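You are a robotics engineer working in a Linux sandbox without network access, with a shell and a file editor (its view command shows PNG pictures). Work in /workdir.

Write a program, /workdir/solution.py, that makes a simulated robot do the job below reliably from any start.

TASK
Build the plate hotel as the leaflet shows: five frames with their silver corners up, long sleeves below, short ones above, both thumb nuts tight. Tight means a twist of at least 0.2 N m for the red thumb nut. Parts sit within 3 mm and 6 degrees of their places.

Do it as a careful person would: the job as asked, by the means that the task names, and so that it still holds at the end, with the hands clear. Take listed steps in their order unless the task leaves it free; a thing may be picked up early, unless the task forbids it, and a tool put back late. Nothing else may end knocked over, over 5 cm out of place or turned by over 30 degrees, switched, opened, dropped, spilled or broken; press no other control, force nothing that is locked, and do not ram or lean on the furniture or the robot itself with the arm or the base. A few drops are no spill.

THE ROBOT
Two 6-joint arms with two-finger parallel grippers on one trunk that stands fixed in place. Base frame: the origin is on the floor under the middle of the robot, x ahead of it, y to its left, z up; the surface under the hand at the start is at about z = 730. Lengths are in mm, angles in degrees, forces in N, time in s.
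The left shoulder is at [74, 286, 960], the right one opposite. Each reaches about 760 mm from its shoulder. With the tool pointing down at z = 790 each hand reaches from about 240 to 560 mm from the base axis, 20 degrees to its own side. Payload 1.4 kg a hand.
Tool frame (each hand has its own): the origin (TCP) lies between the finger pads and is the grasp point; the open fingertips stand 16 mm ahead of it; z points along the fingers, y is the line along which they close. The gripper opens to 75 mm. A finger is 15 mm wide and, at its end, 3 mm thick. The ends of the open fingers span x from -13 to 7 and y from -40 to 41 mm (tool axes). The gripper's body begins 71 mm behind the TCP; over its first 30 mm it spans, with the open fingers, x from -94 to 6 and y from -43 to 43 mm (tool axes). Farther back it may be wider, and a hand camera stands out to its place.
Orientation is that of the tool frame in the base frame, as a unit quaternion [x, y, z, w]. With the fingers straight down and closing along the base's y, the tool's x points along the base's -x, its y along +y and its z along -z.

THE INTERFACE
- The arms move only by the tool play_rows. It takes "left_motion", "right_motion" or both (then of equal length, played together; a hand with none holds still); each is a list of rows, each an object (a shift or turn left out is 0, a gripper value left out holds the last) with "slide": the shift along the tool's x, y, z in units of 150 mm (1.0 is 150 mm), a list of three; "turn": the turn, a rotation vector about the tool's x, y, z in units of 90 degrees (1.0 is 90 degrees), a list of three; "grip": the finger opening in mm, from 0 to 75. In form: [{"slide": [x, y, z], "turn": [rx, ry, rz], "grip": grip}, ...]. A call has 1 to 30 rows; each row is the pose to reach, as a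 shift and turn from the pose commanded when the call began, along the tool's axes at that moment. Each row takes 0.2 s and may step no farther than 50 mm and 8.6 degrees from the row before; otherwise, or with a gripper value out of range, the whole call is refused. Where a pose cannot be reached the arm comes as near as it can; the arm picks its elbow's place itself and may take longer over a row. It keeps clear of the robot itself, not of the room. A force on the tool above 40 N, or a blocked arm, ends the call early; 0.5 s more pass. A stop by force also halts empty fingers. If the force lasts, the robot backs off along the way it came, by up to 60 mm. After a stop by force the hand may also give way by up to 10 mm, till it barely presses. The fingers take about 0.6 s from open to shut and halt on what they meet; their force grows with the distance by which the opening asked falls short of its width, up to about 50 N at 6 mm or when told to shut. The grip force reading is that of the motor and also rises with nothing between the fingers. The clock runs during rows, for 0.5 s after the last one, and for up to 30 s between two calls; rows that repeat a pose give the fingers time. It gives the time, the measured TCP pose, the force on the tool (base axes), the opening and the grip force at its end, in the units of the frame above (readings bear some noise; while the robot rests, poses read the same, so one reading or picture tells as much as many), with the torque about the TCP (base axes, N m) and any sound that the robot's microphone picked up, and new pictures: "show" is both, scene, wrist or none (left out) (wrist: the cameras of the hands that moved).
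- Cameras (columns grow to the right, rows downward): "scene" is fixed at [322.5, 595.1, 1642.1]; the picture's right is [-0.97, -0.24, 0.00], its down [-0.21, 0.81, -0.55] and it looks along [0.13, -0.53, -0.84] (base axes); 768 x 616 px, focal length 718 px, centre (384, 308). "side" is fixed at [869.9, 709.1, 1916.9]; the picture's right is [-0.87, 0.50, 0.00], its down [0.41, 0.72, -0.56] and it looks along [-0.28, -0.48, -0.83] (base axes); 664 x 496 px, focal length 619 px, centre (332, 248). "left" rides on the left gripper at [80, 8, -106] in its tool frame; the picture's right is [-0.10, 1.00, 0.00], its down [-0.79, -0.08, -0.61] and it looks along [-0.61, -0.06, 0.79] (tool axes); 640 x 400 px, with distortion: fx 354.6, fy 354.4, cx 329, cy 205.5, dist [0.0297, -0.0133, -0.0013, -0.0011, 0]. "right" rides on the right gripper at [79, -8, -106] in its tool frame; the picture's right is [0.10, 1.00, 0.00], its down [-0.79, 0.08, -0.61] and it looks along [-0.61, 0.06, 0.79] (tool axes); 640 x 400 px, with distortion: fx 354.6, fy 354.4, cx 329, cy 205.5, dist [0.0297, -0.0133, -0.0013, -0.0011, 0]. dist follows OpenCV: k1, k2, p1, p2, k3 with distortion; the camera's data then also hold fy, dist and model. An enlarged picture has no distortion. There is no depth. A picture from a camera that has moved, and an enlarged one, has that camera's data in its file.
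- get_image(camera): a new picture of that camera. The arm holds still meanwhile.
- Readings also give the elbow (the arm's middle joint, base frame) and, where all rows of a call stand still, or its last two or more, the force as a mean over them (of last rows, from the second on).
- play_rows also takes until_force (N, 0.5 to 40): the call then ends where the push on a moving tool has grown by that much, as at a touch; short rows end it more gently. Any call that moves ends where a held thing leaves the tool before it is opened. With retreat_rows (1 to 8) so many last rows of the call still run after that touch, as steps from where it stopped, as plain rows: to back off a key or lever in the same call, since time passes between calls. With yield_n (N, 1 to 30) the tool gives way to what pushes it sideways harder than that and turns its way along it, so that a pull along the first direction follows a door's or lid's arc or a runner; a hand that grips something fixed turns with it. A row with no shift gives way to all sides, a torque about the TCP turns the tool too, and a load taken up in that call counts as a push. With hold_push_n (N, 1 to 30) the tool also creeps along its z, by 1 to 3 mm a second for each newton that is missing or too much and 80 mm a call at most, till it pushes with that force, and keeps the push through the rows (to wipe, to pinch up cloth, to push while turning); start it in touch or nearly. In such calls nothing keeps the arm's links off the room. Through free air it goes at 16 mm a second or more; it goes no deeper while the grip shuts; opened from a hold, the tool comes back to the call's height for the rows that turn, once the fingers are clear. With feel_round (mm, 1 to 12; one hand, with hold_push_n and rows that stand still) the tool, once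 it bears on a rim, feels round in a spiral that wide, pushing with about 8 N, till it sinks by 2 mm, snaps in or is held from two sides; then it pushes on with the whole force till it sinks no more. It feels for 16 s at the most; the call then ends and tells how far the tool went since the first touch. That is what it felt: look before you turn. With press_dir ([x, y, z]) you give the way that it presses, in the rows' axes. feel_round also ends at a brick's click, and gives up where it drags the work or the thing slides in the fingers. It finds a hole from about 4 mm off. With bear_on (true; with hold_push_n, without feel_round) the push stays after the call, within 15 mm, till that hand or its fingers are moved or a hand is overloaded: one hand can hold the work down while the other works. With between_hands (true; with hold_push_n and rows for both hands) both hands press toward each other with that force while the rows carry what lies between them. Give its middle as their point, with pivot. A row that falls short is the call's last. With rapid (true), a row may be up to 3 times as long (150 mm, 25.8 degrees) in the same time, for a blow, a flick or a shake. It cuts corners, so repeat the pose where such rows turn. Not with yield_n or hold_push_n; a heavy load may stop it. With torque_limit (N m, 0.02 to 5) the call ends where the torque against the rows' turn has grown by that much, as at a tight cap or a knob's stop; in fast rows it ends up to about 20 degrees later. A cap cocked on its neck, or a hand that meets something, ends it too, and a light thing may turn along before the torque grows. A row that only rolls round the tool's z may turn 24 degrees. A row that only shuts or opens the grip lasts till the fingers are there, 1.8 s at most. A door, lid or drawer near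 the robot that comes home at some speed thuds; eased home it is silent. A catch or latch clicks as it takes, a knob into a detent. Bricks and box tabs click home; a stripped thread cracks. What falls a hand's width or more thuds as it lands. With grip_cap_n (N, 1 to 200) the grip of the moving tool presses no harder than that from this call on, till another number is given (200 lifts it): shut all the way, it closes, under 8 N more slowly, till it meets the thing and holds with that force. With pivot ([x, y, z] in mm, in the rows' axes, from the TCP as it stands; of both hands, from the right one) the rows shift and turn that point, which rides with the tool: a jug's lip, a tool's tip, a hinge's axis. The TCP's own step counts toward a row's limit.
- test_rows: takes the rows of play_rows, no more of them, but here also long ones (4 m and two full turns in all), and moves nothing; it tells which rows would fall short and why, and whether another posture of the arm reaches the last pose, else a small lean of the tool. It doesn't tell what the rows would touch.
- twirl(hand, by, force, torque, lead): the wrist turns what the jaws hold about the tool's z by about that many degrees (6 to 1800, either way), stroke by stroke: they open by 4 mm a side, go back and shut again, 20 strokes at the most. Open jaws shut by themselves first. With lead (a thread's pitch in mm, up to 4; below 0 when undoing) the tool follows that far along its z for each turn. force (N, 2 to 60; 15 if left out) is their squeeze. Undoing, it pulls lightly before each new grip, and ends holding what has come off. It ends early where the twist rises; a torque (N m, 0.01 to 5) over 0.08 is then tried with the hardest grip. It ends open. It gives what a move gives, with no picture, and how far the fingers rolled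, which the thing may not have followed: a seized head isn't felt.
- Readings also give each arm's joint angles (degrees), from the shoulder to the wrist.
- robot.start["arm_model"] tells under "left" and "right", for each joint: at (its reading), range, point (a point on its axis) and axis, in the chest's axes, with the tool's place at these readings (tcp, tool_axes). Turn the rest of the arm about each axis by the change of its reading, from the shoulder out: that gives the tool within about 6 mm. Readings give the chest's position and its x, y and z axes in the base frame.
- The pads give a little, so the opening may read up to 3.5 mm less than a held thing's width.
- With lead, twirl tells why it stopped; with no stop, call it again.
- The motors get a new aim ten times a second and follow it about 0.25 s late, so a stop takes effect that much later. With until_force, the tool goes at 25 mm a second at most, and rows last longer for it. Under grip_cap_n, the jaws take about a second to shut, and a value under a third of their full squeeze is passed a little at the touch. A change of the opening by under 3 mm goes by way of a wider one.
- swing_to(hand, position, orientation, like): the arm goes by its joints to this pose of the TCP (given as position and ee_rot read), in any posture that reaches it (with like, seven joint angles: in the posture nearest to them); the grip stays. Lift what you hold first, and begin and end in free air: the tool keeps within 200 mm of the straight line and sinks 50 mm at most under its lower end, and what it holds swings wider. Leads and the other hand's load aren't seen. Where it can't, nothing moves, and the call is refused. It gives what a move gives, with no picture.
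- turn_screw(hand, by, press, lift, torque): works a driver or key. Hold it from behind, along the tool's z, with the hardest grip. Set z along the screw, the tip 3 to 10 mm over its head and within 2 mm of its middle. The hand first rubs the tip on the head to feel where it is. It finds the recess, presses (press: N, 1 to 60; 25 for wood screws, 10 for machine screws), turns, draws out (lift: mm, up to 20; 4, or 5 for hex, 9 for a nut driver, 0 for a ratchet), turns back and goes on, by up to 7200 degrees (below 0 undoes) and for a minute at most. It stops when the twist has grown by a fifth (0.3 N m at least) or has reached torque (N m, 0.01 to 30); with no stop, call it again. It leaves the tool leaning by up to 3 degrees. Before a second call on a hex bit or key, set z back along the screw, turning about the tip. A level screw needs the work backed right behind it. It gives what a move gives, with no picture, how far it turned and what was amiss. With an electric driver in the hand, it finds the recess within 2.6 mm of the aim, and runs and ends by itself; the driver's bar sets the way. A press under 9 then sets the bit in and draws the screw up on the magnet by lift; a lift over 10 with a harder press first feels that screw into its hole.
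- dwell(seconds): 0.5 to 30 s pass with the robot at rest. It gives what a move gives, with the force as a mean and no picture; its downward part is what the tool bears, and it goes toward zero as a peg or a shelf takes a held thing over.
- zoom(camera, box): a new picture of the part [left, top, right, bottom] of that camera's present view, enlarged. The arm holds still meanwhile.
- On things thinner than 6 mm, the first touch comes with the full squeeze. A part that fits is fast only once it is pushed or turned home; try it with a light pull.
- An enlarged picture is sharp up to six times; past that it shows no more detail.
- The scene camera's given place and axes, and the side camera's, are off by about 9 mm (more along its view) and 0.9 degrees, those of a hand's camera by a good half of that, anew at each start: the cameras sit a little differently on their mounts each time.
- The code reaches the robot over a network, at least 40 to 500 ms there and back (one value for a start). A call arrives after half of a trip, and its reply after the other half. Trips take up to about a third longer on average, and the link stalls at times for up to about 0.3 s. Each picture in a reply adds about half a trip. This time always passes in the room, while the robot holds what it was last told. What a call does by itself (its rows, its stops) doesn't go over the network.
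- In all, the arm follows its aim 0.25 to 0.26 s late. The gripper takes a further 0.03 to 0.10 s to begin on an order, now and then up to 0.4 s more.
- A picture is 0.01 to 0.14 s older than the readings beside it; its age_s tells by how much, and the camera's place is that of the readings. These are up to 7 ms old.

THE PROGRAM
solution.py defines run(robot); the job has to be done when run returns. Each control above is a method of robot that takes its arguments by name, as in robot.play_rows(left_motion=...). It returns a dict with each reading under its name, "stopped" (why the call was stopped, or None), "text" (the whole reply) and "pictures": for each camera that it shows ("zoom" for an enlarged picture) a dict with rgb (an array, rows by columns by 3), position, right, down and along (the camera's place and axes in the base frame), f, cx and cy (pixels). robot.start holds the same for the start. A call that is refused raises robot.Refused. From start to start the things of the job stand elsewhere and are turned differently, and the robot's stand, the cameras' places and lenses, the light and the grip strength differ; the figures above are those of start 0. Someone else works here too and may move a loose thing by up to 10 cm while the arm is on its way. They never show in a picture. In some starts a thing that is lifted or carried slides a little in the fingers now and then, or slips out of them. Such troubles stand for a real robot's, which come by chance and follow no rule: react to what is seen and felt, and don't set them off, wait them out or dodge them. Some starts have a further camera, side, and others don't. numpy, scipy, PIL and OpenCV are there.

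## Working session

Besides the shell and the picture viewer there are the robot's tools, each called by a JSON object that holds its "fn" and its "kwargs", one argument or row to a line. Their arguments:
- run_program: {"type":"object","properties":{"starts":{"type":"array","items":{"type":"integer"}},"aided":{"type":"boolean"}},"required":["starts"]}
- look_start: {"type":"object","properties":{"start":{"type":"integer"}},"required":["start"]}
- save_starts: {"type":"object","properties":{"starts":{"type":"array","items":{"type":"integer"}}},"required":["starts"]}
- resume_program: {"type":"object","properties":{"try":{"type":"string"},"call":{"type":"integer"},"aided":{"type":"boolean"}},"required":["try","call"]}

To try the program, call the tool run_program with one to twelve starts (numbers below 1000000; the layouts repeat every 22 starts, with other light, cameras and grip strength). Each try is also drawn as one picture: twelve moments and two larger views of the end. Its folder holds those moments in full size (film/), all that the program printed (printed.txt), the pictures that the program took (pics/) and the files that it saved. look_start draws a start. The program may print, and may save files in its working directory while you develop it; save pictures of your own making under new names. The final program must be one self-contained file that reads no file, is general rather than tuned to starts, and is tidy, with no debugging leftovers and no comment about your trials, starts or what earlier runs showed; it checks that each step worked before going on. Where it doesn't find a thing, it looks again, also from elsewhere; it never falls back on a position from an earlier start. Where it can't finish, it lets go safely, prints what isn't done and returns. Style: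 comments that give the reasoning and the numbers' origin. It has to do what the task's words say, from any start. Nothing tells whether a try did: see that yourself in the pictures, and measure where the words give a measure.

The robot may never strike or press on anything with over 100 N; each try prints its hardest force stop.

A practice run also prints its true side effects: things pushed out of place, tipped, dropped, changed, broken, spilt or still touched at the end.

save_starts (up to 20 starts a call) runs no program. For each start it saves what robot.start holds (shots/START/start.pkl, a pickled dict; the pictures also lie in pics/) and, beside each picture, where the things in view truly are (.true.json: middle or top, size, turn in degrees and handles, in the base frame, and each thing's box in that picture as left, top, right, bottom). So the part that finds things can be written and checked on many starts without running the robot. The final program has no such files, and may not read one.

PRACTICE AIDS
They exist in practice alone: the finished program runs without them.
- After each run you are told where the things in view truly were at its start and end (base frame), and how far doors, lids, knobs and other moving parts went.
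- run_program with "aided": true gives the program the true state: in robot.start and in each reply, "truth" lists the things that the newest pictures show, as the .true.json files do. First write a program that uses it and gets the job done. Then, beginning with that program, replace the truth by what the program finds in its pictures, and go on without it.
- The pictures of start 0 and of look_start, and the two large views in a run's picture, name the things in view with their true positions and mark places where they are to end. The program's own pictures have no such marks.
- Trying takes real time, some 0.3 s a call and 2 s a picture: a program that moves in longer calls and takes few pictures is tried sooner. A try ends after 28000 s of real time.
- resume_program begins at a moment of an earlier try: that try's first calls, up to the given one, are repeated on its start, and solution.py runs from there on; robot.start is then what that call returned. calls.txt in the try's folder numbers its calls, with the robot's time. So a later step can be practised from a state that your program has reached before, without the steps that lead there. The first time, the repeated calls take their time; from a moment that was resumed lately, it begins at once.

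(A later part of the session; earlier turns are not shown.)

```bash
cd /workdir; sed -n 283,322p dev/m7.py; cat dev/m4.py
```

```text
                self.together({haul.side: haul.poses(sweep(now, goal, turn)[1:]) for haul in hauls}, 9, free=False)
                a, b = (apply(world.where(haul.side), PALM) for haul in sorted(hauls, key=lambda haul: haul.pad[0]))
                now = flat(*(a + b)[:2] / 2, np.arctan2(*(b - a)[1::-1]))
                world.put(base, now, (5, .1, 3, .05))
                say('  dragged', (goal - now)[:3, 3], wrap(yaw_of(goal) - yaw_of(now)) / DEG, a, b)  # DEV
        for arm in self.arms.values():
            arm.load = NO_LOAD
        self.together({haul.side: haul.poses(now[None]) for haul in hauls}, 9, free=False)
        self.grip(SIGN, 40)
        self.together({haul.side: haul.poses(now[None], 45) for haul in hauls}, 15)
        for side in SIGN:
            self.survey(side)

    # -- threading

    def measure_at_rod(self, side, width, points):
        """Measure the held part against the rods, from its own hand and, across that, from the other.

        Tells whether the other hand's enlarged picture showed the part with a rod, or a nut with the frame under it."""
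        world, part, base, other = self.world, self.world.held(side), self.world.base(), OTHER[side]
        served = SIGN if part.kind == 'frame' else [side]
        # A rod is thin and may be mistaken for the gap beside it, so what is stacked right under it goes first.
        cues = [base] + list(dict.fromkeys(p for s in SIGN for p in world.threaded(s)[-1:]))
        rod = lambda s: world.see_rod(view, base, world.end(s), max(world.top(s), ROD_TOP - 70)).taken
        world.loosen(base, .7, 0, .3)
        view = self.check_hold(side, width)
        for cue in cues:
            world.see(view, cue, .7)
        rod(side)
        show(self, view, 'rod')  # DEV
        view = self.look(other)
        for cue in cues + [part]:
            world.see(view, cue, .7)
        show(self, view, 'obs')  # DEV
        view = self.zoom(other, points, 15)
        seen = world.see(view, part).taken
        landmarks = [world.see(view, cue, .7).taken for cue in cues if part.kind == 'nut'] + [rod(s) for s in served]
        show(self, view, 'zoom')  # DEV
        return seen and any(landmarks)



# ---------------------------------------------------------------- moving and looking

def paced(side, path, stride):
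    """Rows along a path of joint angles: one for each stride in mm, shorter ones at both ends."""
    fine = np.concatenate([np.linspace(a, b, 12, endpoint=False) for a, b in zip(path, path[1:])] + [path[-1:]])
    change = np.diff(fk(side, fine), axis=0)
    # A turn of the hand or of a joint counts as the way of a point 250 mm off its axis.
    turn = np.maximum(norm(norm(change[:, :3, :3])) / np.sqrt(2), abs(np.diff(fine, axis=0)).max(1))
    way = np.r_[0, np.cumsum(np.maximum(norm(change[:, :3, 3]), 250 * turn))]
    shares = np.r_[.6, np.ones(int(way[-1] / stride)), .45, .15]
    return np.stack([np.interp(way[-1] * np.cumsum(shares) / shares.sum(), way, q) for q in fine.T], -1)


class Rig:
    """The robot with what is believed of it: moves to true poses and takes pictures."""

    def __init__(self, robot):
        self.robot, self.reply = robot, robot.start
        if restore(self): return  # DEV
        self.arms = {side: Arm(side, robot.start) for side in SIGN}
        self.world = Planner(self.arms)
        self.views = {name: View(name, picture) for name, picture in robot.start['pictures'].items()}
        for side, arm in self.arms.items():
            self.world.mounts[side] = inv(arm.read_pose) @ self.views[side].given

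    def note(self, reply):
        self.reply = reply
        for arm in self.arms.values():
            arm.read(reply)

    def take_charge(self, side):
        """Swing to where the hand is: that is the one move after which its command is known for certain."""
        arm = self.arms[side]
        q = np.clip(arm.q + arm.lead(arm.q), LOW, HIGH)
        T = fk(side, q)
        try:
            self.note(self.robot.swing_to(hand=side, position=T[:3, 3].tolist(), like=self.reply[side + '_joint angles'],
                                          orientation=Rotation.from_matrix(T[:3, :3]).as_quat().tolist()))
        except self.robot.Refused:
            say('swing refused', side)  # DEV
            return
        arm.command, arm.way, arm.astray = q, np.zeros(6), bool(self.reply['stopped'])

    def send(self, tracks, grip=None, **options):
        """Play tracks of joint commands, of equal length; grip is an opening for all hands that take part."""
        tracks = {side: np.clip(track, LOW, HIGH) for side, track in tracks.items()}
        tracks = subdivided(tracks, {side: self.arms[side].command for side in tracks})
        grip = {} if grip is None else {'grip': float(grip)}
        for i in range(0, max(map(len, tracks.values())), 30):
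            rows = {s + '_motion': rows_for(s, self.arms[s].command, t[i:i + 30], grip) for s, t in tracks.items()}
            self.note(self.robot.play_rows(**rows, **options))
            for side, track in tracks.items():
                self.arms[side].command = track[i:i + 30][-1]
                self.arms[side].astray |= 'short by' in self.reply['text']
            log(self)  # DEV
            if self.reply['stopped']:
                # A stop sets the commands of both arms to about where they are.
                for arm in self.arms.values():
                    arm.command, arm.astray = arm.q, True
                raise Mishap(self.reply['stopped'])
        for arm in self.arms.values():
            arm.pass_to(arm.q)

    def follow(self, paths, grip=None, free=True, **options):
        """Lead arms along paths of true joint angles.  In free air they have to arrive."""
        tracks = {}
        for side, path in paths.items():
            tracks[side] = self.arms[side].commands([q - self.world.slack(side, q) for q in np.r_[path, path[-1:]]])
        self.send(tracks, grip, **options)
        for side in paths if free else ():
            arm = self.arms[side]
            if abs(arm.strain()).max() > 4 * DEG:
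                arm.astray = True
                say('held up', arm.strain() / DEG)  # DEV
                raise Mishap('the %s arm is held up' % side)

    def go(self, side, T, stride=30., **options):
        """Move a hand along the straight line to a pose."""
        q, room = ik(side, blend(self.world.where(side), T, 6))
        if room.min() < 0:
            raise Mishap('the %s hand cannot reach so far' % side)
        self.follow({side: paced(side, np.r_[[self.world.joints(side)], q], stride)}, **options)

    def rise(self, side, height, stride):
        """Lift a hand straight up, by as much of this height as its reach allows."""
        poses = shifted(self.world.where(side), np.outer(np.linspace(0, height, 12), UP))
        self.go(side, poses[np.argmax(np.r_[ik(side, poses[1:])[1] < 2, True])], stride, free=False)

    def together(self, poses, stride, **options):
        """Move both hands in step through equally many poses."""
        paths = {side: np.r_[[self.world.joints(side)], ik(side, T)[0]] for side, T in poses.items()}
        rows = max(len(paced(side, path, stride)) for side, path in paths.items())
        t = np.interp(np.arange(1, rows + 1), [0, rows - 1, rows], [0, 1 - .3 / rows, 1])
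        self.follow({side: np.stack([np.interp(t, np.linspace(0, 1, len(q)), q) for q in path.T], -1)
                     for side, path in paths.items()}, **options)

    def travel(self, side, q, **options):
        """Move an arm to a posture, round all that is in the way."""
        if abs(q - self.world.joints(side)).max() > 2 * DEG or options:
            if self.arms[side].astray:
                self.take_charge(side)
            path = self.world.route(side, q)
            if path is None:
                self.rise(side, 50, 12)
                path = self.world.route(side, q)
            if path is None:
                raise Mishap('there is no clear way for the %s arm' % side)
            self.follow({side: paced(side, path, 36.)}, **options)

    def grip(self, sides, opening, **options):
        self.send({side: [self.arms[side].command] for side in sides}, opening, **options)

    def grips(self, side, width):
        """The pads give by up to 3.5 mm."""
        return -4.5 < self.arms[side].opening - width < 2

    def shut(self, sides, width, force=200):
        """Close on things of this width, and tell whether they are held.  Fingers that start late get more time."""
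        for _ in range(3):
            self.grip(sides, 0, grip_cap_n=force)
            if all(self.arms[side].opening < width + 1 for side in sides):
                break
        return all(self.grips(side, width) for side in sides)

    def nudge(self, side, step):
        """Turn some joints a little.  The others get a command in the middle of their friction, and so stay."""
        arm, way, rows = self.arms[side], np.sign(step), 1 + int(abs(step).max() / (.35 * DEG))
        first = arm.q + arm.lead(arm.q) + way * (arm.friction(arm.q) + LASH * (1 - way * arm.play))
        arm.way, arm.moved = np.where(way != 0, way, arm.way), way != 0
        self.send({side: [first + step * (k + 1) / rows for k in range(rows)]})

    def trim(self, side, goal, points, tolerance, tries, weights):
        """Bring points of the tool to where they lie at the goal pose; gives what is left, in mm times the weights.

        Each joint that moves errs, the elbow most, so the fewest and lightest joints do it."""
        arm, owed = self.arms[side], np.zeros(6)
        for attempt in range(tries + 1):
            T = self.world.where(side)
            here = apply(T, points)
            miss = (apply(goal, points) - here) @ weights.T
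            turn = T[:3, :3] @ untwist(inv(T) @ goal)[3:]
            say('   trim', (apply(goal, points) - here).ravel(), turn / DEG)  # DEV
            if norm(miss).max() < tolerance or attempt == tries:
                return norm(miss).max()
            places, axes = chain(side, arm.q)[1:]
            A = np.concatenate([weights @ np.cross(axes, p - places).T for p in here] + [30 * axes.T])
            b, options = np.r_[miss.ravel(), 30 * turn], []
            for used in np.array(list(np.ndindex((2,) * 6)))[1:]:
                step = used * np.linalg.solve((A * used).T @ (A * used) + 15 ** 2 * np.eye(6), (A * used).T @ b)
                risk = norm(A.T) * used * JUDDER * np.where(np.sign(step) == arm.way, 1, 1.3)
                options.append((norm(A @ step - b) ** 2 + risk @ risk, step))
            # A joint that stuck gets the last step on top, or at least its judder.
            step, before = min(options, key=lambda o: o[0])[1], arm.q
            step = step + owed * (owed * step > 0)
            self.nudge(side, step)
            owed = np.sign(step) * np.maximum(abs(step), JUDDER) * (abs(arm.q - before) < .3 * abs(step))

    def sink(self, side, depth):
        """Lower a hand by its shoulder alone: at the height of the rod tips that is straight down."""
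        places, axes = chain(side, self.arms[side].q)[1:]
        self.nudge(side, depth * np.eye(6)[1] / -np.cross(axes[1], self.world.where(side)[:3, 3] - places[1])[2])

    def jiggle(self, side, point):
        """Press a point of the tool down with 4 N while a side force of 2.5 N circles, to shake a hole down its chamfer.

        That is half of what would tip the base.  The elbow is left to stick; the other joints are led past their friction."""
        arm = self.arms[side]
        T, places, axes = chain(side, arm.q)
        bend = lambda force: (np.cross(apply(T, point) - places, force) * axes).sum(1) / 1000 / STIFFNESS
        pressing = arm.q + arm.lead(arm.q) + bend(-4 * UP) + arm.friction(arm.q) * np.eye(6)[1]
        asides = [bend(2.5 * turn[:, 0]) for turn in about(2, np.arange(9) * 45 * DEG)]
        arm.way, arm.moved = np.zeros(6), np.zeros(6, bool)
        self.send({side: [pressing + aside + np.sign(aside) * arm.friction(arm.q) * [1, 0, 0, 1, 1, 1] for aside in asides] + [pressing]})

    def view_of(self, camera, picture):
        view = View(camera, picture)
        if camera in SIGN:
            # A hand camera's data tell the arm's pose more finely, and more lately, than the readings.
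            arm = self.arms[camera]
            arm.q = ik(camera, view.given @ inv(self.world.mounts[camera]))[0]
            arm.pass_to(arm.q)
        return view

    def look(self, camera):
        reply = self.robot.get_image(camera=camera)
        TRUTH[:] = reply.get('truth') or []  # DEV
        return self.view_of(camera, reply['pictures'][camera])

    def zoom(self, camera, points, margin):
        """Enlarge the part of a camera's view that shows these points of the room, with a margin in mm."""
        view = self.views[camera]
        X = apply(inv(self.world.where(view)), points)
        uv, pad = view.px(X), margin * view.f[0] / max(X[:, 2].min(), 50)
        half = np.clip(((np.ptp(uv, axis=0) / 2 + pad) / view.size).max(), 1 / 12, .5) * view.size
        middle = np.clip((uv.min(0) + uv.max(0)) / 2, half, view.size - half)
        box = [int(v) for v in np.r_[middle - half, middle + half]]
        return self.view_of(camera, self.robot.zoom(camera=camera, box=box)['pictures']['zoom'])
```

```bash
cd /workdir; sed -n 1,300p dev/m6.py
```

```text
# ---------------------------------------------------------------- planning

class Mishap(Exception):
    """A step did not go as planned."""


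OTHER = {'left': 'right', 'right': 'left'}
# Gaps are told apart up to FAR.  PAD is the middle of the pads' tips in the tool frame, HOVER the
# height above a grasp from which the hand takes its last look and at which it clears standing sleeves.
FAR, PAD, HOVER = 30., np.array([-2.5, 0, 12.]), 55.
# A rod would roll out from between the very tips, so it is held farther in.
PALM = np.array([-7., 0, 4.])
# The room that the finished hotel takes up, and the room round it in which nothing is set down.
TOWER, YARD = (Slab('dark', [(-102 - m, 102 + m, -52 - m, 52 + m, 0, 218)], [], 8) for m in (0, 23))
# A stacked frame together with the space under it, which no hand is to enter.
STOREY = Slab('dark', [(-68, 68, -47, 47, -40, 12), (-99, 99, -15.5, 15.5, -40, 12)], SILVER_CORNERS, 8)


def beads(a, b, n, radius):
    return np.c_[np.linspace(a, b, n), np.full(n, radius)]


@lru_cache(None)
def hand_balls(side):
    """Balls (x, y, z, radius) in the tool frame that cover the shut hand, and the way in which each opens."""
    finger = np.concatenate([beads((6 - r, y, z), (x + r, y, z), 4, r) for z, x, y, r in (
        (14.5, -10, 1.5, 2.5), (9, -14, 2, 3), (3, -20, 2.5, 3.5), (-4, -26, 3.5, 4.5), (-13, -34, 5, 6),
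        (-24, -43, 8, 8), (-38, -55, 11, 11), (-56, -75, 14, 14))])
    y = 9 * SIGN[side]
    body = np.concatenate([beads((x, -30, -86), (x, 30, -86), 4, 19) for x in (-9, -32, -56, -79)] + [
        beads((0, -38, -63), (0, 38, -63), 6, 10), beads((-89, -38, -76), (-89, 38, -76), 13, 10),
        beads((-44, 0, -115), (-44, 0, -175), 3, 37), beads((5, y, -122), (70, y, -122), 7, 10), [(92, y, -122, 18)]])
    opens = np.outer(np.repeat([.5, -.5, 0], [len(finger), len(finger), len(body)]), [0, 1, 0, 0])
    return np.r_[finger, finger * [1, -1, 1, 1], body], opens


def balls(side, q, opening, held=np.zeros((0, 3))):
    """The balls of a hand, the points that it holds, and its arm, for an array of postures."""
    T, places, axes = chain(side, q)
    shut, opens = hand_balls(side)
    own = np.r_[shut + opens * opening, np.c_[held, np.full(len(held), 2)]]
    own = np.dstack([own[:, :3] @ T[:, :3, :3].transpose(0, 2, 1) + T[:, None, :3, 3], np.tile(own[:, 3], (len(q), 1))])
    shoulder, elbow, knuckle, wrist = places[:, 1:5].transpose(1, 0, 2)
    links = ((shoulder + elbow) / 2, elbow, 3, 38), (elbow, knuckle, 7, 42), (knuckle, wrist - 70 * axes[:, 4], 3, 40)
    return np.hstack([own] + [np.dstack([np.linspace(a, b, n, axis=1), np.full((len(q), n), r)]) for a, b, n, r in links])


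def spread(points, poses):
    """Points as balls, at each of an array of poses."""
    X = points @ poses[:, :3, :3].transpose(0, 2, 1) + poses[:, None, :3, 3]
    return np.dstack([X, np.zeros(X.shape[:2])])


class Cloud:
    """Balls as an obstacle."""

    def __init__(self, cloud):
        self.centres, self.radii = cloud[:, :3], cloud[:, 3]
        self.bounds = np.stack([(self.centres.T - self.radii).min(1), (self.centres.T + self.radii).max(1)], -1)

    def distance(self, X):
        return (norm(X[:, None] - self.centres) - self.radii).min(1)


def gap(cloud, shape, T=np.eye(4)):
    """For each row of balls, its least distance from a shape at T."""
    extent = apply(T, corners(*shape.bounds.ravel()))
    reach = cloud[..., 3:] + FAR
    row, column = np.nonzero(((cloud[..., :3] + reach > extent.min(0)) & (cloud[..., :3] - reach < extent.max(0))).all(-1))
    out = np.full(len(cloud), FAR)
    for batch in np.array_split(np.arange(len(row)), len(row) // 2000 + 1):
        near = cloud[row[batch], column[batch]]
        np.minimum.at(out, row[batch], shape.distance(apply(inv(T), near[:, :3])) - near[:, 3])
    return out


def holding(p, azimuth, tilt):
    """The tool pose that has its pads at p."""
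    return tool(p, azimuth, tilt) @ pose(-PAD)


def bearing(side, p):
    """Distance and direction of a place from a shoulder."""
    d = np.asarray(p)[..., :2] - root(side)[:2]
    return norm(d), np.arctan2(d[..., 1], d[..., 0])


def sweep(start, goal, turn):
    """Poses on the way along the table from one place to another, with this turn on the way."""
    t = np.linspace(0, 1, 9)
    return pose(start[:3, 3] + np.outer(t, (goal - start)[:3, 3]), about(2, yaw_of(start) + t * turn))


class Haul:
    """How a hand holds one of the rods to drag the base.  A rod is round, so the hand need not turn with it."""

    def __init__(self, side, end, height, tilt, aside):
        self.side, self.pad, self.tilt, self.aside = side, np.array([end * SPAN, 0, height, 1]), tilt * DEG, aside * DEG

    def poses(self, way, back=0.):
        """Tool poses for poses of the base; with `back`, so many mm before the rod."""
        pads = (way @ self.pad)[..., :3]
        azimuth = bearing(self.side, pads)[1] + self.aside
        return tool(pads - back * about(2, azimuth)[..., 0] + back / 3 * UP, azimuth, self.tilt) @ pose(-PALM)


class Grasp:
    """The tool's pose in a part's frame when it holds it (`held`), and when it comes to take it.

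    The two differ where the hand comes askew or rolled: the pads then turn the part as they shut.
    Its use is to 'thread' the part, only to 'fetch' it, or only to 'tow' it along the table."""

    def __init__(self, pad, azimuth, tilt, width, use, cost=0., askew=0, roll=0):
        self.coming = tool(pad, (azimuth + askew) * DEG, tilt * DEG, roll * DEG) @ pose(-PAD)
        self.tilt = np.arctan2(np.sin(tilt * DEG) * np.cos(roll * DEG), np.cos(tilt * DEG))
        self.held = holding(pad, azimuth * DEG, self.tilt)
        self.width, self.opening = width, width + 18 + abs(askew + roll) / 3
        self.use, self.cost = use, cost


def pitch_of(T):
    """How a part at T rests, as its turn about its own y: 0 upright, 90 or 270 lying, 180 on its head."""
    return round(np.arctan2(-T[2, 0], T[2, 2]) / (90 * DEG)) % 4 * 90


@lru_cache(None)
def grasps(kind, side, pitch):
    """A tilted hand reaches farther and can follow a part farther down its rod, but its camera hangs lower."""
    if kind == 'frame':
        # Across an ear and the short bar behind it, a frame can't droop and the rod passes between the fingers.
        spots = [((75.5, 0, 11), 47, a) for a in (-90, 90)] + [((x, 39, 10), 16, a) for x in (-38, 0, 38) for a in (0, 180)]
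        # The tip of an ear comes nearest to the robot, but a frame that is lifted by it would turn in the pads.
        tips = [((75.5, -10, 12.5), 47, 90), ((75.5, 10, 12.5), 47, -90), ((89, 0, 12), 31, 180)]
        return [Grasp(pad, azimuth, tilt, width, 'thread' if azimuth == -90 * SIGN[side] and not askew else 'fetch',
                      abs(tilt - 38) / 3 + abs(askew) + (width != 47) * abs(pad[0]) / 4, askew)
                for pad, width, azimuth in spots for tilt in (22, 28, 34, 40, 45, 50) for askew in (0, -16, 16)
                if (tilt > 40 or not askew) and pitch == 0] + [
            Grasp(pad, azimuth, tilt, width, 'tow', 25 + abs(askew) / 2, askew)
            for pad, width, azimuth in tips for tilt in (49, 52.5) for askew in (0, -15, 15, -30, 30) if pitch == 0]
    width, height = 2 * SHAPES[kind].radius, {'long': 28, 'short': 15, 'nut': 13}[kind]
    if pitch == 0:
        # At the very end of its reach the hand takes a sleeve by its top, rolled to keep its camera off the table.
        return [Grasp((0, 0, height), 0, tilt, width, 'thread', abs(tilt - 37) / 2) for tilt in (15, 22, 28, 33, 38, 44, 50, 56)] + [
            Grasp((-2, 0, SHAPES[kind].height - 4), 0, tilt, width, 'fetch', tilt / 2 + roll / 2, roll=roll * SIGN[side])
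            for tilt, roll in ((54, 0), (56, 15), (58, 0), (58, 25), (61, 0), (64, 35), (66, 45), (70, 55))]
    if kind != 'nut':
        return [Grasp((0, 0, height), 0, tilt, width, 'thread', abs(tilt - 75) / 3) for tilt in range(60, 101, 10)] + [
            Grasp((-2, 0, 12), 0, tilt, width, 'fetch', abs(tilt - 75) / 3) for tilt in (110, 120, 130, 136, 142)]
    # At the table a hand can tilt from -38 to 55 degrees, which is just enough to give a nut a quarter turn.
    return [Grasp((0, 0, 5.5 if pitch == 180 else 11.5), 0, pitch + tilt, width, 'fetch') for tilt in (-38, -35, 0, 30, 52, 55)]


class Hold:
    """One way to take a part that stands at `stance`: its cost, the arm's balls, the parts in the way."""

    def __init__(self, part, side, grasp, stance, cost, cloud):
        self.part, self.side, self.grasp, self.stance, self.cost, self.cloud = part, side, grasp, stance, cost, cloud
        self.pose, self.blockers, self.shut_in, self.failures = stance @ grasp.coming, [], False, 0

    def resembles(self, other):
        apart = self.pose - other.pose
        return self.side == other.side and norm(apart[:3, 3]) < 25 and abs(apart[:3, :3]).max() < .2

    def can_rest(self, pitch):
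        """Whether the hand's tilt allows it to set the part down at this pitch."""
        return pitch == pitch_of(self.stance) or -39 * DEG < wrap(self.grasp.tilt - pitch * DEG) < 56 * DEG


class Planner(World):
    """Chooses grasps, places, viewpoints and ways by reach and by clearance."""

    def __init__(self, arms):
        super().__init__(arms)
        self.failed_holds, self.failed_views, self.site = [], [], None

    @contextmanager
    def supposing(self, part, T):
        """Plan for a while as if a loose part were at T."""
        was, part.rest = part.rest, T @ inv(twist(self.x[self.slots[part]]))
        try:
            yield
        finally:
            part.rest = was

    def base(self):
        return self.loose('base')[0]

    def held(self, side):
        return next((p for p in self.parts if p.holder == side), None)

    def solid(self, part):
        """A part as an obstacle: a shape and its pose."""
        return STOREY if part.kind == 'frame' and part in self.stack() else part.shape, self.where(part)

    def end(self, side):
        """Each arm serves the rod on its own side; this is the way to that rod along the base's x."""
        return np.sign(self.where(self.base())[1, 0]) * SIGN[side]

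    def threaded(self, side):
        return [p for p in self.stack() if p.rest[0, 3] * self.end(side) > -9]

    def top(self, side):
        """How high the base and what is stacked on it reach at a side's rod."""
        return SHAPES['base'].height + sum(p.shape.height for p in self.threaded(side))

    def due(self):
        """The sides whose rods are ready for the next part."""
        return [side for side in SIGN if self.top(side) <= self.top(OTHER[side])]

    def seat(self, kind, side, foot, azimuth=0.):
        """A part's pose on a side's rod, its foot so high above the table, held from this azimuth."""
        T = self.where(self.base()) @ pose([0, 0, foot], about(2, (self.end(side) < 0) * np.pi))
        return T if kind == 'frame' else pose(apply(T, [SPAN, 0, 0]), about(2, np.asarray(azimuth, float)))

    def postures(self, side, T):
        """Joint angles for tool poses, and a cost that grows toward the ends of reach and is endless beyond."""
        q, room = ik(side, T)
        read = q - self.x[self.slots[side, 'zero']]
        spare = np.minimum(read - LOW, HIGH - read).min(-1) / DEG
        cost = 60 / np.maximum(room, 1) + 40 / np.maximum(spare, 1) + 8 * q[..., 4] ** 2
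        return q, np.where((room > 2.5) & (spare > 4) & (abs(q[..., 4]) < 75 * DEG), cost, np.inf)

    def cloud(self, side, q):
        """Balls of an arm with what it now holds."""
        part = self.held(side)
        held = [] if part is None else [apply(inv(self.where(side)) @ self.where(part), part.shape.skin)]
        return balls(side, q, self.arms[side].opening, *held)

    def room_gaps(self, cloud):
        """Distances from the table and the trunk, and from the walls and the leaflet as they stand about the peg plate.

        The leaflet leans back from somewhere beyond 295 mm."""
        gaps = [cloud[..., 2] - TABLE, box_distance(cloud[..., :3], TRUNK) - 12]
        if self.room() is not None:
            x, y, z = apply(inv(self.room()), cloud[..., :3]).transpose(2, 0, 1)
            gaps += [488 - abs(y), np.maximum(295 + z / 5 - x, -90 - y)]
        return np.minimum((gaps - cloud[..., 3]).min(2), FAR)

    def gaps(self, cloud, but=(), arm=None):
        """Distances from each piece of the room, from each part that no hand holds, and from an arm as it stands."""
        gaps = [gap(cloud, *self.solid(p)) for p in self.parts if p.holder not in SIGN and p not in but]
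        if self.wary:
            # What has just been lost may hang on the rods.
            gaps.append(gap(cloud, TOWER, self.where(self.base())))
        if arm:
            gaps.append(gap(cloud, Cloud(self.cloud(arm, self.joints(arm)[None])[0] + [0, 0, 0, 12])))
        return np.array([*self.room_gaps(cloud), *gaps])

    def clearance(self, cloud, but=(), arm=None):
        return self.gaps(cloud, but, arm).min(0)

    def route(self, side, goal):
        """The shortest clear way to a posture, by a raised and drawn-in posture near each end; None if there is none."""
        ends, stops = np.array([self.joints(side), goal]), []
        gaps = lambda q: self.gaps(self.cloud(side, q), arm=OTHER[side])
        moves = np.array(np.meshgrid([0, -50, -110, -190], [0, -70, 70], [0, 40, 90, 160, 250])).reshape(3, -1).T
        for q in ends:
            vias = pose(moves @ about(2, q[0]).T) @ fk(side, q)
            vias, cost = self.postures(side, np.r_[vias[1:], tool(vias[:, :3, 3], q[0], 25 * DEG)])
            vias = vias[np.isfinite(cost)]
            stops.append(np.r_[[q], vias[gaps(vias).min(0) > 12]])
        # An end that seems to overlap one thing gives no licence to touch another.
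        least, tips = gaps(ends), fk(side, ends)[:, :3, 3]
        least = np.minimum(least, least.min(0).clip(4))[:, None]

        @lru_cache(None)
        def shortfall(a, b):
            """The way should keep 22 mm clear, except near its ends, where it must only not come closer."""
            q = paced(side, np.array([a, b]), 14.)
            wanted = (least - 2 + .25 * norm(fk(side, q)[:, None, :3, 3] - tips)).min(2).clip(None, 22)
            return ((wanted - gaps(q)) / wanted.clip(4)).max()

        paths = np.stack(np.broadcast_arrays(ends[0], stops[0][:, None], stops[1], goal), 2).reshape(-1, 4, 6)
        paths = paths[norm(np.diff(paths, axis=1) * [2, 2, 1.5, 1, 1, .7]).sum(1).argsort()[:2500]]
        for leeway in (0, .4, .8):
            for path in paths:
                if all(shortfall(tuple(path[i]), tuple(path[i + 1])) <= leeway for i in (0, 2, 1)):
                    return path
        return None

    def stances(self, part, side):
        """The poses that a part may be taken to stand at, as it looks alike in all of them."""
        T, middle = self.where(part), self.middle(part)
        if part.kind == 'frame':
            return T @ pose(R=about(2, np.array([0, np.pi])))
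        if abs(T[2, 2]) < .7:
            turn = about(2, np.arctan2(T[1, 2], T[0, 2])) @ about(1, np.pi / 2)
            turns = np.array([turn, turn @ about(2 if part.kind == 'nut' else 0, np.pi)])
        else:
            turns = about(2, bearing(side, middle)[1] + np.arange(-105, 106, 15) * DEG) @ about(1, np.pi * (T[2, 2] < 0))
        return pose(middle - part.shape.height / 2 * turns[..., 2], turns)

    def holds(self, part):
        """All ways in which a hand can reach a loose part without meeting anything fixed."""
        out = []
        for side in SIGN:
            every = self.stances(part, side)
            for pitch in set(map(pitch_of, every)):
```

```bash
cd /workdir; sed -n 301,520p dev/m6.py; cat dev/st.py
```

```text
                stances = every[[pitch_of(T) == pitch for T in every]]
                for grasp in grasps(part.kind, side, pitch):
                    q, cost = self.postures(side, np.array([stances, pose(HOVER * UP) @ stances]) @ grasp.coming)
                    for i in np.flatnonzero(np.isfinite(cost.sum(0))):
                        out.append(Hold(part, side, grasp, stances[i], grasp.cost + cost[:, i].max(),
                                        balls(side, q[:, i], grasp.opening).reshape(-1, 4)))
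        if not out:
            return []
        cloud = np.array([hold.cloud for hold in out])
        # A part that lies where the leaflet was thought to stand shows that it isn't there.
        fixed = np.minimum(self.room_gaps(cloud)[:3].min(0), gap(cloud, part.shape, self.where(part)) + 3)
        for other in self.parts:
            if other is not part and other.holder not in SIGN:
                gaps = gap(cloud, *self.solid(other))
                if other.kind == 'plate':
                    fixed = np.minimum(fixed, gaps)
                for i in np.flatnonzero(gaps < 12):
                    out[i].cost += 12 - max(gaps[i], 0)
                    if other.kind == 'base' or other.holder is not None:
                        out[i].shut_in |= gaps[i] < 8
                    elif gaps[i] < 3 and other.kind != 'plate':
                        out[i].blockers.append(other)
        for hold, least in zip(out, fixed):
            hold.failures = sum(map(hold.resembles, self.failed_holds))
            hold.cost += 2 * max(5 - least, 0) + 100 * len(hold.blockers) + 40 * hold.failures
        return sorted((hold for hold, least in zip(out, fixed) if least > .5), key=lambda hold: hold.cost)

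    def threading(self, kind, side, held, width):
        """The cost of putting a part that is held so on a side's rod, and the azimuth to do it from."""
        azimuths = bearing(side, self.seat('nut', side, 0)[:3, 3])[1] + np.array([0, -12, 12]) * DEG
        seats = np.array([self.seat(kind, side, ROD_TOP + h, a) for a in azimuths for h in (24, -10)])
        q, cost = self.postures(side, seats @ held)
        cost = cost.reshape(-1, 2).max(1) + np.where(self.clearance(balls(side, q[1::2], width + 16)) > 0, 0, np.inf)
        return cost.min(), azimuths[cost.argmin()]

    def stroke(self, side, held):
        """The azimuths between which a hand can turn a nut on its rod, the anticlockwise one first."""
        azimuths = bearing(side, self.seat('nut', side, 0)[:3, 3])[1] + np.arange(-75, 76, 5) * DEG
        poses, nuts = self.seat('nut', side, ROD_TOP - 5, azimuths) @ held, [p for p in self.stack() if p.kind == 'nut']
        q, cost = self.postures(side, poses)
        # Within 20 mm of full stretch the elbow's friction makes the hand rise or sink by a nut's height.
        bad = (cost > 25) | (ik(side, poses)[1] < 20) | (self.clearance(balls(side, q, 44), but=nuts) < 4)
        first, last = (np.argmax(np.r_[half[1:], True]) for half in (bad[15:], bad[15::-1]))
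        return azimuths[15 + first], azimuths[15 - last]

    def depth(self, side, held, kind, azimuth, opening):
        """The least height of its foot to which a hand can follow a part down its rod."""
        feet = np.linspace(ROD_TOP - 10, self.top(side) + .5, 30)
        q, cost = self.postures(side, np.array([self.seat(kind, side, foot, azimuth) for foot in feet]) @ held)
        bad = np.isinf(cost) | (self.clearance(balls(side, q, opening)) < 3)
        return feet[np.argmax(np.r_[bad[1:], True])]

    def best_hold(self, part, side):
        """The cheapest way for a side to take a part and thread it, with its cost."""
        known, best = {}, (np.inf, None)
        for hold in self.holds(part):
            if hold.side == side and hold.grasp.use == 'thread' and not hold.shut_in and hold.failures < 3 and hold.cost < best[0]:
                if hold.grasp not in known:
                    known[hold.grasp] = self.threading(part.kind, side, hold.grasp.held, hold.grasp.width)[0]
                best = min(best, (hold.cost + known[hold.grasp], hold), key=lambda option: option[0])
        return best

    def fetching(self, part):
        """The ways to take a part only to put it elsewhere."""
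        return [hold for hold in self.holds(part) if not hold.shut_in]

    def handy(self, part, sides):
        """Whether one of the sides can take a part and thread it, or any hand can stand a lying nut up."""
        if part.kind == 'nut' and self.where(part)[2, 2] < .7:
            return any(hold.can_rest(0) and hold.cost < 60 for hold in self.fetching(part))
        return min(self.best_hold(part, side)[0] for side in sides) < 90

    def spot(self, hold, pitch, sides, keep):
        """A free place at which this hold can set its part down at a pitch, and at which it is handy for the sides.

        `keep` lists further shapes, with their poses, that it has to stay clear of."""
        part, side, lying = hold.part, hold.side, pitch % 180
        rise = part.shape.radius if lying else part.shape.height / 2
        grid = np.stack(np.meshgrid(np.arange(220, 640, 20.), np.arange(-480, 481, 20.), TABLE + rise), -1).reshape(-1, 3)
        poses = pose(grid[self.on_table(grid, 25), None], about(2, np.arange(24) * 15 * DEG) @ about(1, pitch * DEG))
        poses = poses.reshape(-1, 4, 4) @ pose(-part.shape.height / 2 * UP)
        q, cost = self.postures(side, poses @ hold.grasp.held)
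        cost += self.postures(side, pose(HOVER * UP) @ poses @ hold.grasp.held)[1] / 4
        # A part is easiest to take some 420 mm from the shoulder, a frame across the arm, a lying sleeve along it.
        for served in sides:
            distance, direction = bearing(served, poses[:, :3, 3])
            axis = poses[:, :2, 2 if lying else 1]
            askew = abs(wrap(np.arctan2(axis[:, 1], axis[:, 0]) - direction, np.pi)) / DEG
            cost += (abs(distance - 420) / 5 + askew / 3 * bool(lying or part.kind == 'frame')) / len(sides)
        cost += norm(poses[:, :3, 3] - hold.stance[:3, 3]) / 40
        poses, q, cost = (a[np.isfinite(cost)] for a in (poses, q, cost))
        skin = spread(part.shape.skin, poses)
        others = keep + [(p.shape, self.where(p)) for p in self.parts if p.holder is None and p is not part]
        free = np.min([gap(skin, *other) for other in others], 0)
        cost += (FAR - free) + np.where((free > 14) & self.on_table(skin[..., :3], 15).all(1), 0, np.inf)
        order = np.argsort(cost)[:min(np.isfinite(cost).sum(), 600)]
        order = order[self.clearance(balls(side, q[order], hold.grasp.opening), but=[part]) > .5]
        # Places that differ little from one that has been tried are passed over.
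        tried, axis = [], 0 if part.kind == 'frame' else 2
        for T in poses[order]:
            if len(tried) < 30 and not any(norm((T - old)[:3, 3]) < 25 and norm((T - old)[:3, axis]) < .3 for old in tried):
                with self.supposing(part, T), self.supposing(self.base(), self.site):
                    if self.handy(part, sides):
                        return T
                tried.append(T)
        return None

    def towing(self, hold):
        """The clearest shift by which a hold can slide its frame 70 mm toward the shoulder."""
        def freedom(shift):
            moves = pose(np.outer([.5, 1], shift))
            hand = balls(hold.side, ik(hold.side, moves @ hold.pose)[0], hold.grasp.opening)
            frame = spread(hold.part.shape.skin, moves @ hold.stance)
            return min(12, *(self.gaps(cloud, but=[hold.part])[1:].min() for cloud in (hand, frame)))

        direction = bearing(hold.side, hold.stance[:3, 3])[1]
        return max(-70 * about(2, direction + np.array([0, -20, 20, -40, 40, -55, 55]) * DEG)[..., 0], key=freedom)

    def station(self):
        """The way along which to drag the base, with the hands' hauls, and the parts to fetch away before that.

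        Where the base may stay there are no hauls."""
        start, room = self.where(self.base()), self.room()
        goals = [flat(room[0, 3] + x, y, yaw * DEG)
                 for x in (110, 145, 180) for y in range(-120, 121, 30) for yaw in (72, 90, 108)]
        turns = [(T, wrap(yaw_of(T) + half - yaw_of(start))) for T in goals for half in (0, np.pi)]
        ways = np.array([sweep(start, start, 0)] + [sweep(start, T, turn) for T, turn in turns if abs(turn) < 115 * DEG])
        cost, chores = np.zeros(len(ways)), [[] for _ in ways]
        for i, T in enumerate(ways[:, -1]):
            rods = sorted(apply(T, [(end * SPAN, 0, 0) for end in BOTH]), key=lambda p: -p[1])
            # Beyond 585 mm from its shoulder a hand has no room to turn a nut; it takes frames square to the base.
            far = max(bearing(side, rod)[0] for side, rod in zip(SIGN, rods))
            askew = abs(wrap(yaw_of(T) - np.pi / 2, np.pi)) / DEG
            cost[i] = max(far - 500, 0) + 2 * askew + 300 * (far > 585 or askew > 20)
        cost[1:] += 110 + 40 * len(self.stack()) + norm(ways[1:, -1] - start)[:, :3].sum(1) / 20
        for part in self.loose('plate', 'frame', 'long', 'short', 'nut'):
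            gaps = TOWER.distance(spread(apply(self.where(part), part.shape.skin), inv(ways.reshape(-1, 4, 4)))[..., :3])
            gaps = gaps.min(1).reshape(len(ways), -1)
            swept = gaps.min(1) < np.minimum(10, gaps[:, 0] - 2)
            if part.kind == 'plate':
                cost[swept] = np.inf
                continue
            holds = self.holds(part)
            now = min([hold.cost for hold in holds if not hold.shut_in], default=np.inf)
            cloud = np.array([hold.cloud for hold in holds[::len(holds) // 40 + 1]])
            for i in np.flatnonzero(np.isfinite(cost)):
                if swept[i] or gaps[i, -1] < 1 or holds and gap(cloud, TOWER, ways[i, -1]).max() < 10:
                    cost[i] += min(20 + now / 2, 900)
                    chores[i].append((now, part))
        for i in cost.argsort()[:np.isfinite(cost).sum()]:
            first = [part for now, part in sorted(chores[i], key=lambda chore: chore[0]) if now < np.inf]
            hauls = self.hauls(ways[i], first) if i else None
            if hauls or i == 0:
                say('station', i, ways[i, -1, :2, 3], yaw_of(ways[i, -1]) / DEG, cost[i], 'best', cost.min(), 'stay', cost[0], [(p.kind, self.where(p)[:2, 3].round(), round(c, 0)) for c, p in chores[i]])  # DEV
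                self.site = ways[i, -1]
                return ways[i], hauls, first

    def hauls(self, way, but):
        """How both hands can drag the base along a way, once the parts `but` are gone; None if they can't.

        The lower they hold the rods the less the base tips, but the nearer the cameras come to the table."""
        options, own = {side: [] for side in SIGN}, [self.base()] + self.stack()
        heights = [h for h in (90, 110, 135, 165, 195) if h > max(map(self.top, SIGN)) + 25]
        for side in SIGN:
            for height, tilt, aside in product(heights, (42, 50, 58, 64), (-20, 0, 20)):
                haul = Haul(side, np.sign(way[-1, 1, 0]) * SIGN[side], height, tilt, aside)
                q, cost = self.postures(side, np.r_[haul.poses(way[:1], 45), haul.poses(way), haul.poses(way[-1:], 45)])
                if np.isfinite(cost).all():
                    cloud = balls(side, q, 40)
                    if min(gap(c[None], SHAPES['base'], T)[0] for c, T in zip(cloud[1:], way)) > 5:
                        spare = self.clearance(cloud, but + own).min()
                        options[side].append((cost.max() + height / 4 + 3 * max(15 - spare, 0), haul, cloud, spare))
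        pairs = product(*([option for option in options[side] if option[3] > 6] for side in SIGN))
        for a, b in sorted(pairs, key=lambda pair: pair[0][0] + pair[1][0])[:150]:
            if all(gap(x[None], Cloud(y))[0] > 20 for x, y in zip(a[2], b[2])):
                return a[1], b[1]
        return None

    def viewpoint(self, side, points, busy):
        """A posture from which a side's camera sees the points well, across the line of the other, busy hand."""
        aim, worker = points.mean(0), self.cloud(OTHER[side], busy[None])[0]
        azimuth, rise, distance, pitch, aside = (a.ravel() for a in np.meshgrid(
            np.arange(24) * 15 * DEG, np.array([18, 30, 44]) * DEG, [240, 300, 370], np.array([16, 28]) * DEG,
            np.array([-18, 0, 18]) * DEG))
        # The camera looks 38 degrees off the fingers, which fill the far half of its picture.
        eyes = aim - distance[:, None] * tool(aim, azimuth, np.pi / 2 - rise)[:, :3, 2]
        T = tool(eyes, azimuth + aside, np.pi / 2 - rise - pitch) @ pose(-self.mounts[side][:3, 3])
        q, cost = self.postures(side, T)
        line = fk(OTHER[side], busy)[:3, :3] @ [0, 1, 0]
        cost += distance / 12 + rise / DEG / 4 + 15 * abs(aside) - 40 * (about(2, azimuth)[:, :, 0] @ line) ** 2
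        q, cost, T, eyes = (a[np.isfinite(cost)] for a in (q, cost, T, eyes))
        cloud = balls(side, q, 75)
        cost += np.where(np.minimum(self.clearance(cloud), gap(cloud, Cloud(worker + [0, 0, 0, 20]))) > 25, 0, np.inf)
        shown = self.views_of(side, T, points) & ~self.behind(eyes, points, worker[worker[:, 3] > 2])
        cost += 80 * (1 - shown.mean(1)) + 30 * sum(norm(eyes - eye) < 90 for eye in self.failed_views)
        if not np.isfinite(cost).any():
            raise Mishap('the %s hand finds no place to look from' % side)
        return q[cost.argmin()]

    def distrust(self, side):
        """Have later viewpoints keep away from where a hand's camera is now."""
        self.failed_views.append(apply(self.where(side), self.mounts[side][:3, 3]))

    def views_of(self, side, T, points):
        """Which points a hand's camera has in its picture from each tool pose; it sees 42 by 29 degrees to each side."""
        X = spread(points, inv(T @ self.mounts[side]))
        return (abs(X[..., :2]) < X[..., 2:3] * [.8, .5]).all(-1)

    @staticmethod
    def behind(eyes, points, cloud):
        """Which points the balls hide from each eye."""
        rays = (points - eyes[:, None])[:, :, None]
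        to = (cloud[:, :3] - eyes[:, None])[:, None]
        t = np.clip((rays * to).sum(-1) / (rays * rays).sum(-1), 0, 1)
        return (norm(to - t[..., None] * rays) < cloud[:, 3]).any(-1)
"""load a saved state: from st import *; job=state(run,t)"""
from env import *
import types,re
g=build('m1','m2','m3','m5','m6','m4','m7','dbg');globals().update(g)
m=types.ModuleType('sol');m.__dict__.update(g);sys.modules['sol']=m
def state(run,t):
    L=[l.split() for l in open('/workdir/runs/%s/say.txt'%run) if 'STATE' in l and float(l.split()[0])<=t]
    d=pickle.load(open('/workdir/runs/%s/state_%s.pkl'%(run,L[-1][2]),'rb'))[0]
    for p in d['world'].parts: p.shape=SHAPES[p.kind]
    vars(d['world']).setdefault('wary',False)
    return types.SimpleNamespace(**d)
def logat(run,t): return min(pickle.load(open('/workdir/runs/%s/log.pkl'%run,'rb')),key=lambda e:abs(e['t']-t))
def near(run,t,side):
    j=state(run,t);w=j.world;a=logat(run,t)[side];w.arms[side].q=a['q'];q=w.joints(side);c=balls(side,q[None],a['open'])
    print('pad',apply(fk(side,q),PAD),'tilt',np.arccos(-fk(side,q)[2,2])/DEG,'room',w.room_gaps(c).ravel(),'lowest',(c[0,:,2]-c[0,:,3]).min())
    for p in w.parts:
        s,T=w.solid(p);d=s.distance(apply(inv(T),c[0,:,:3]))-c[0,:,3]
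        if d.min()<25: print('  ',p.kind,T[:3,3],round(d.min(),1),'ball',d.argmin(),c[0,d.argmin()])
    return j
```

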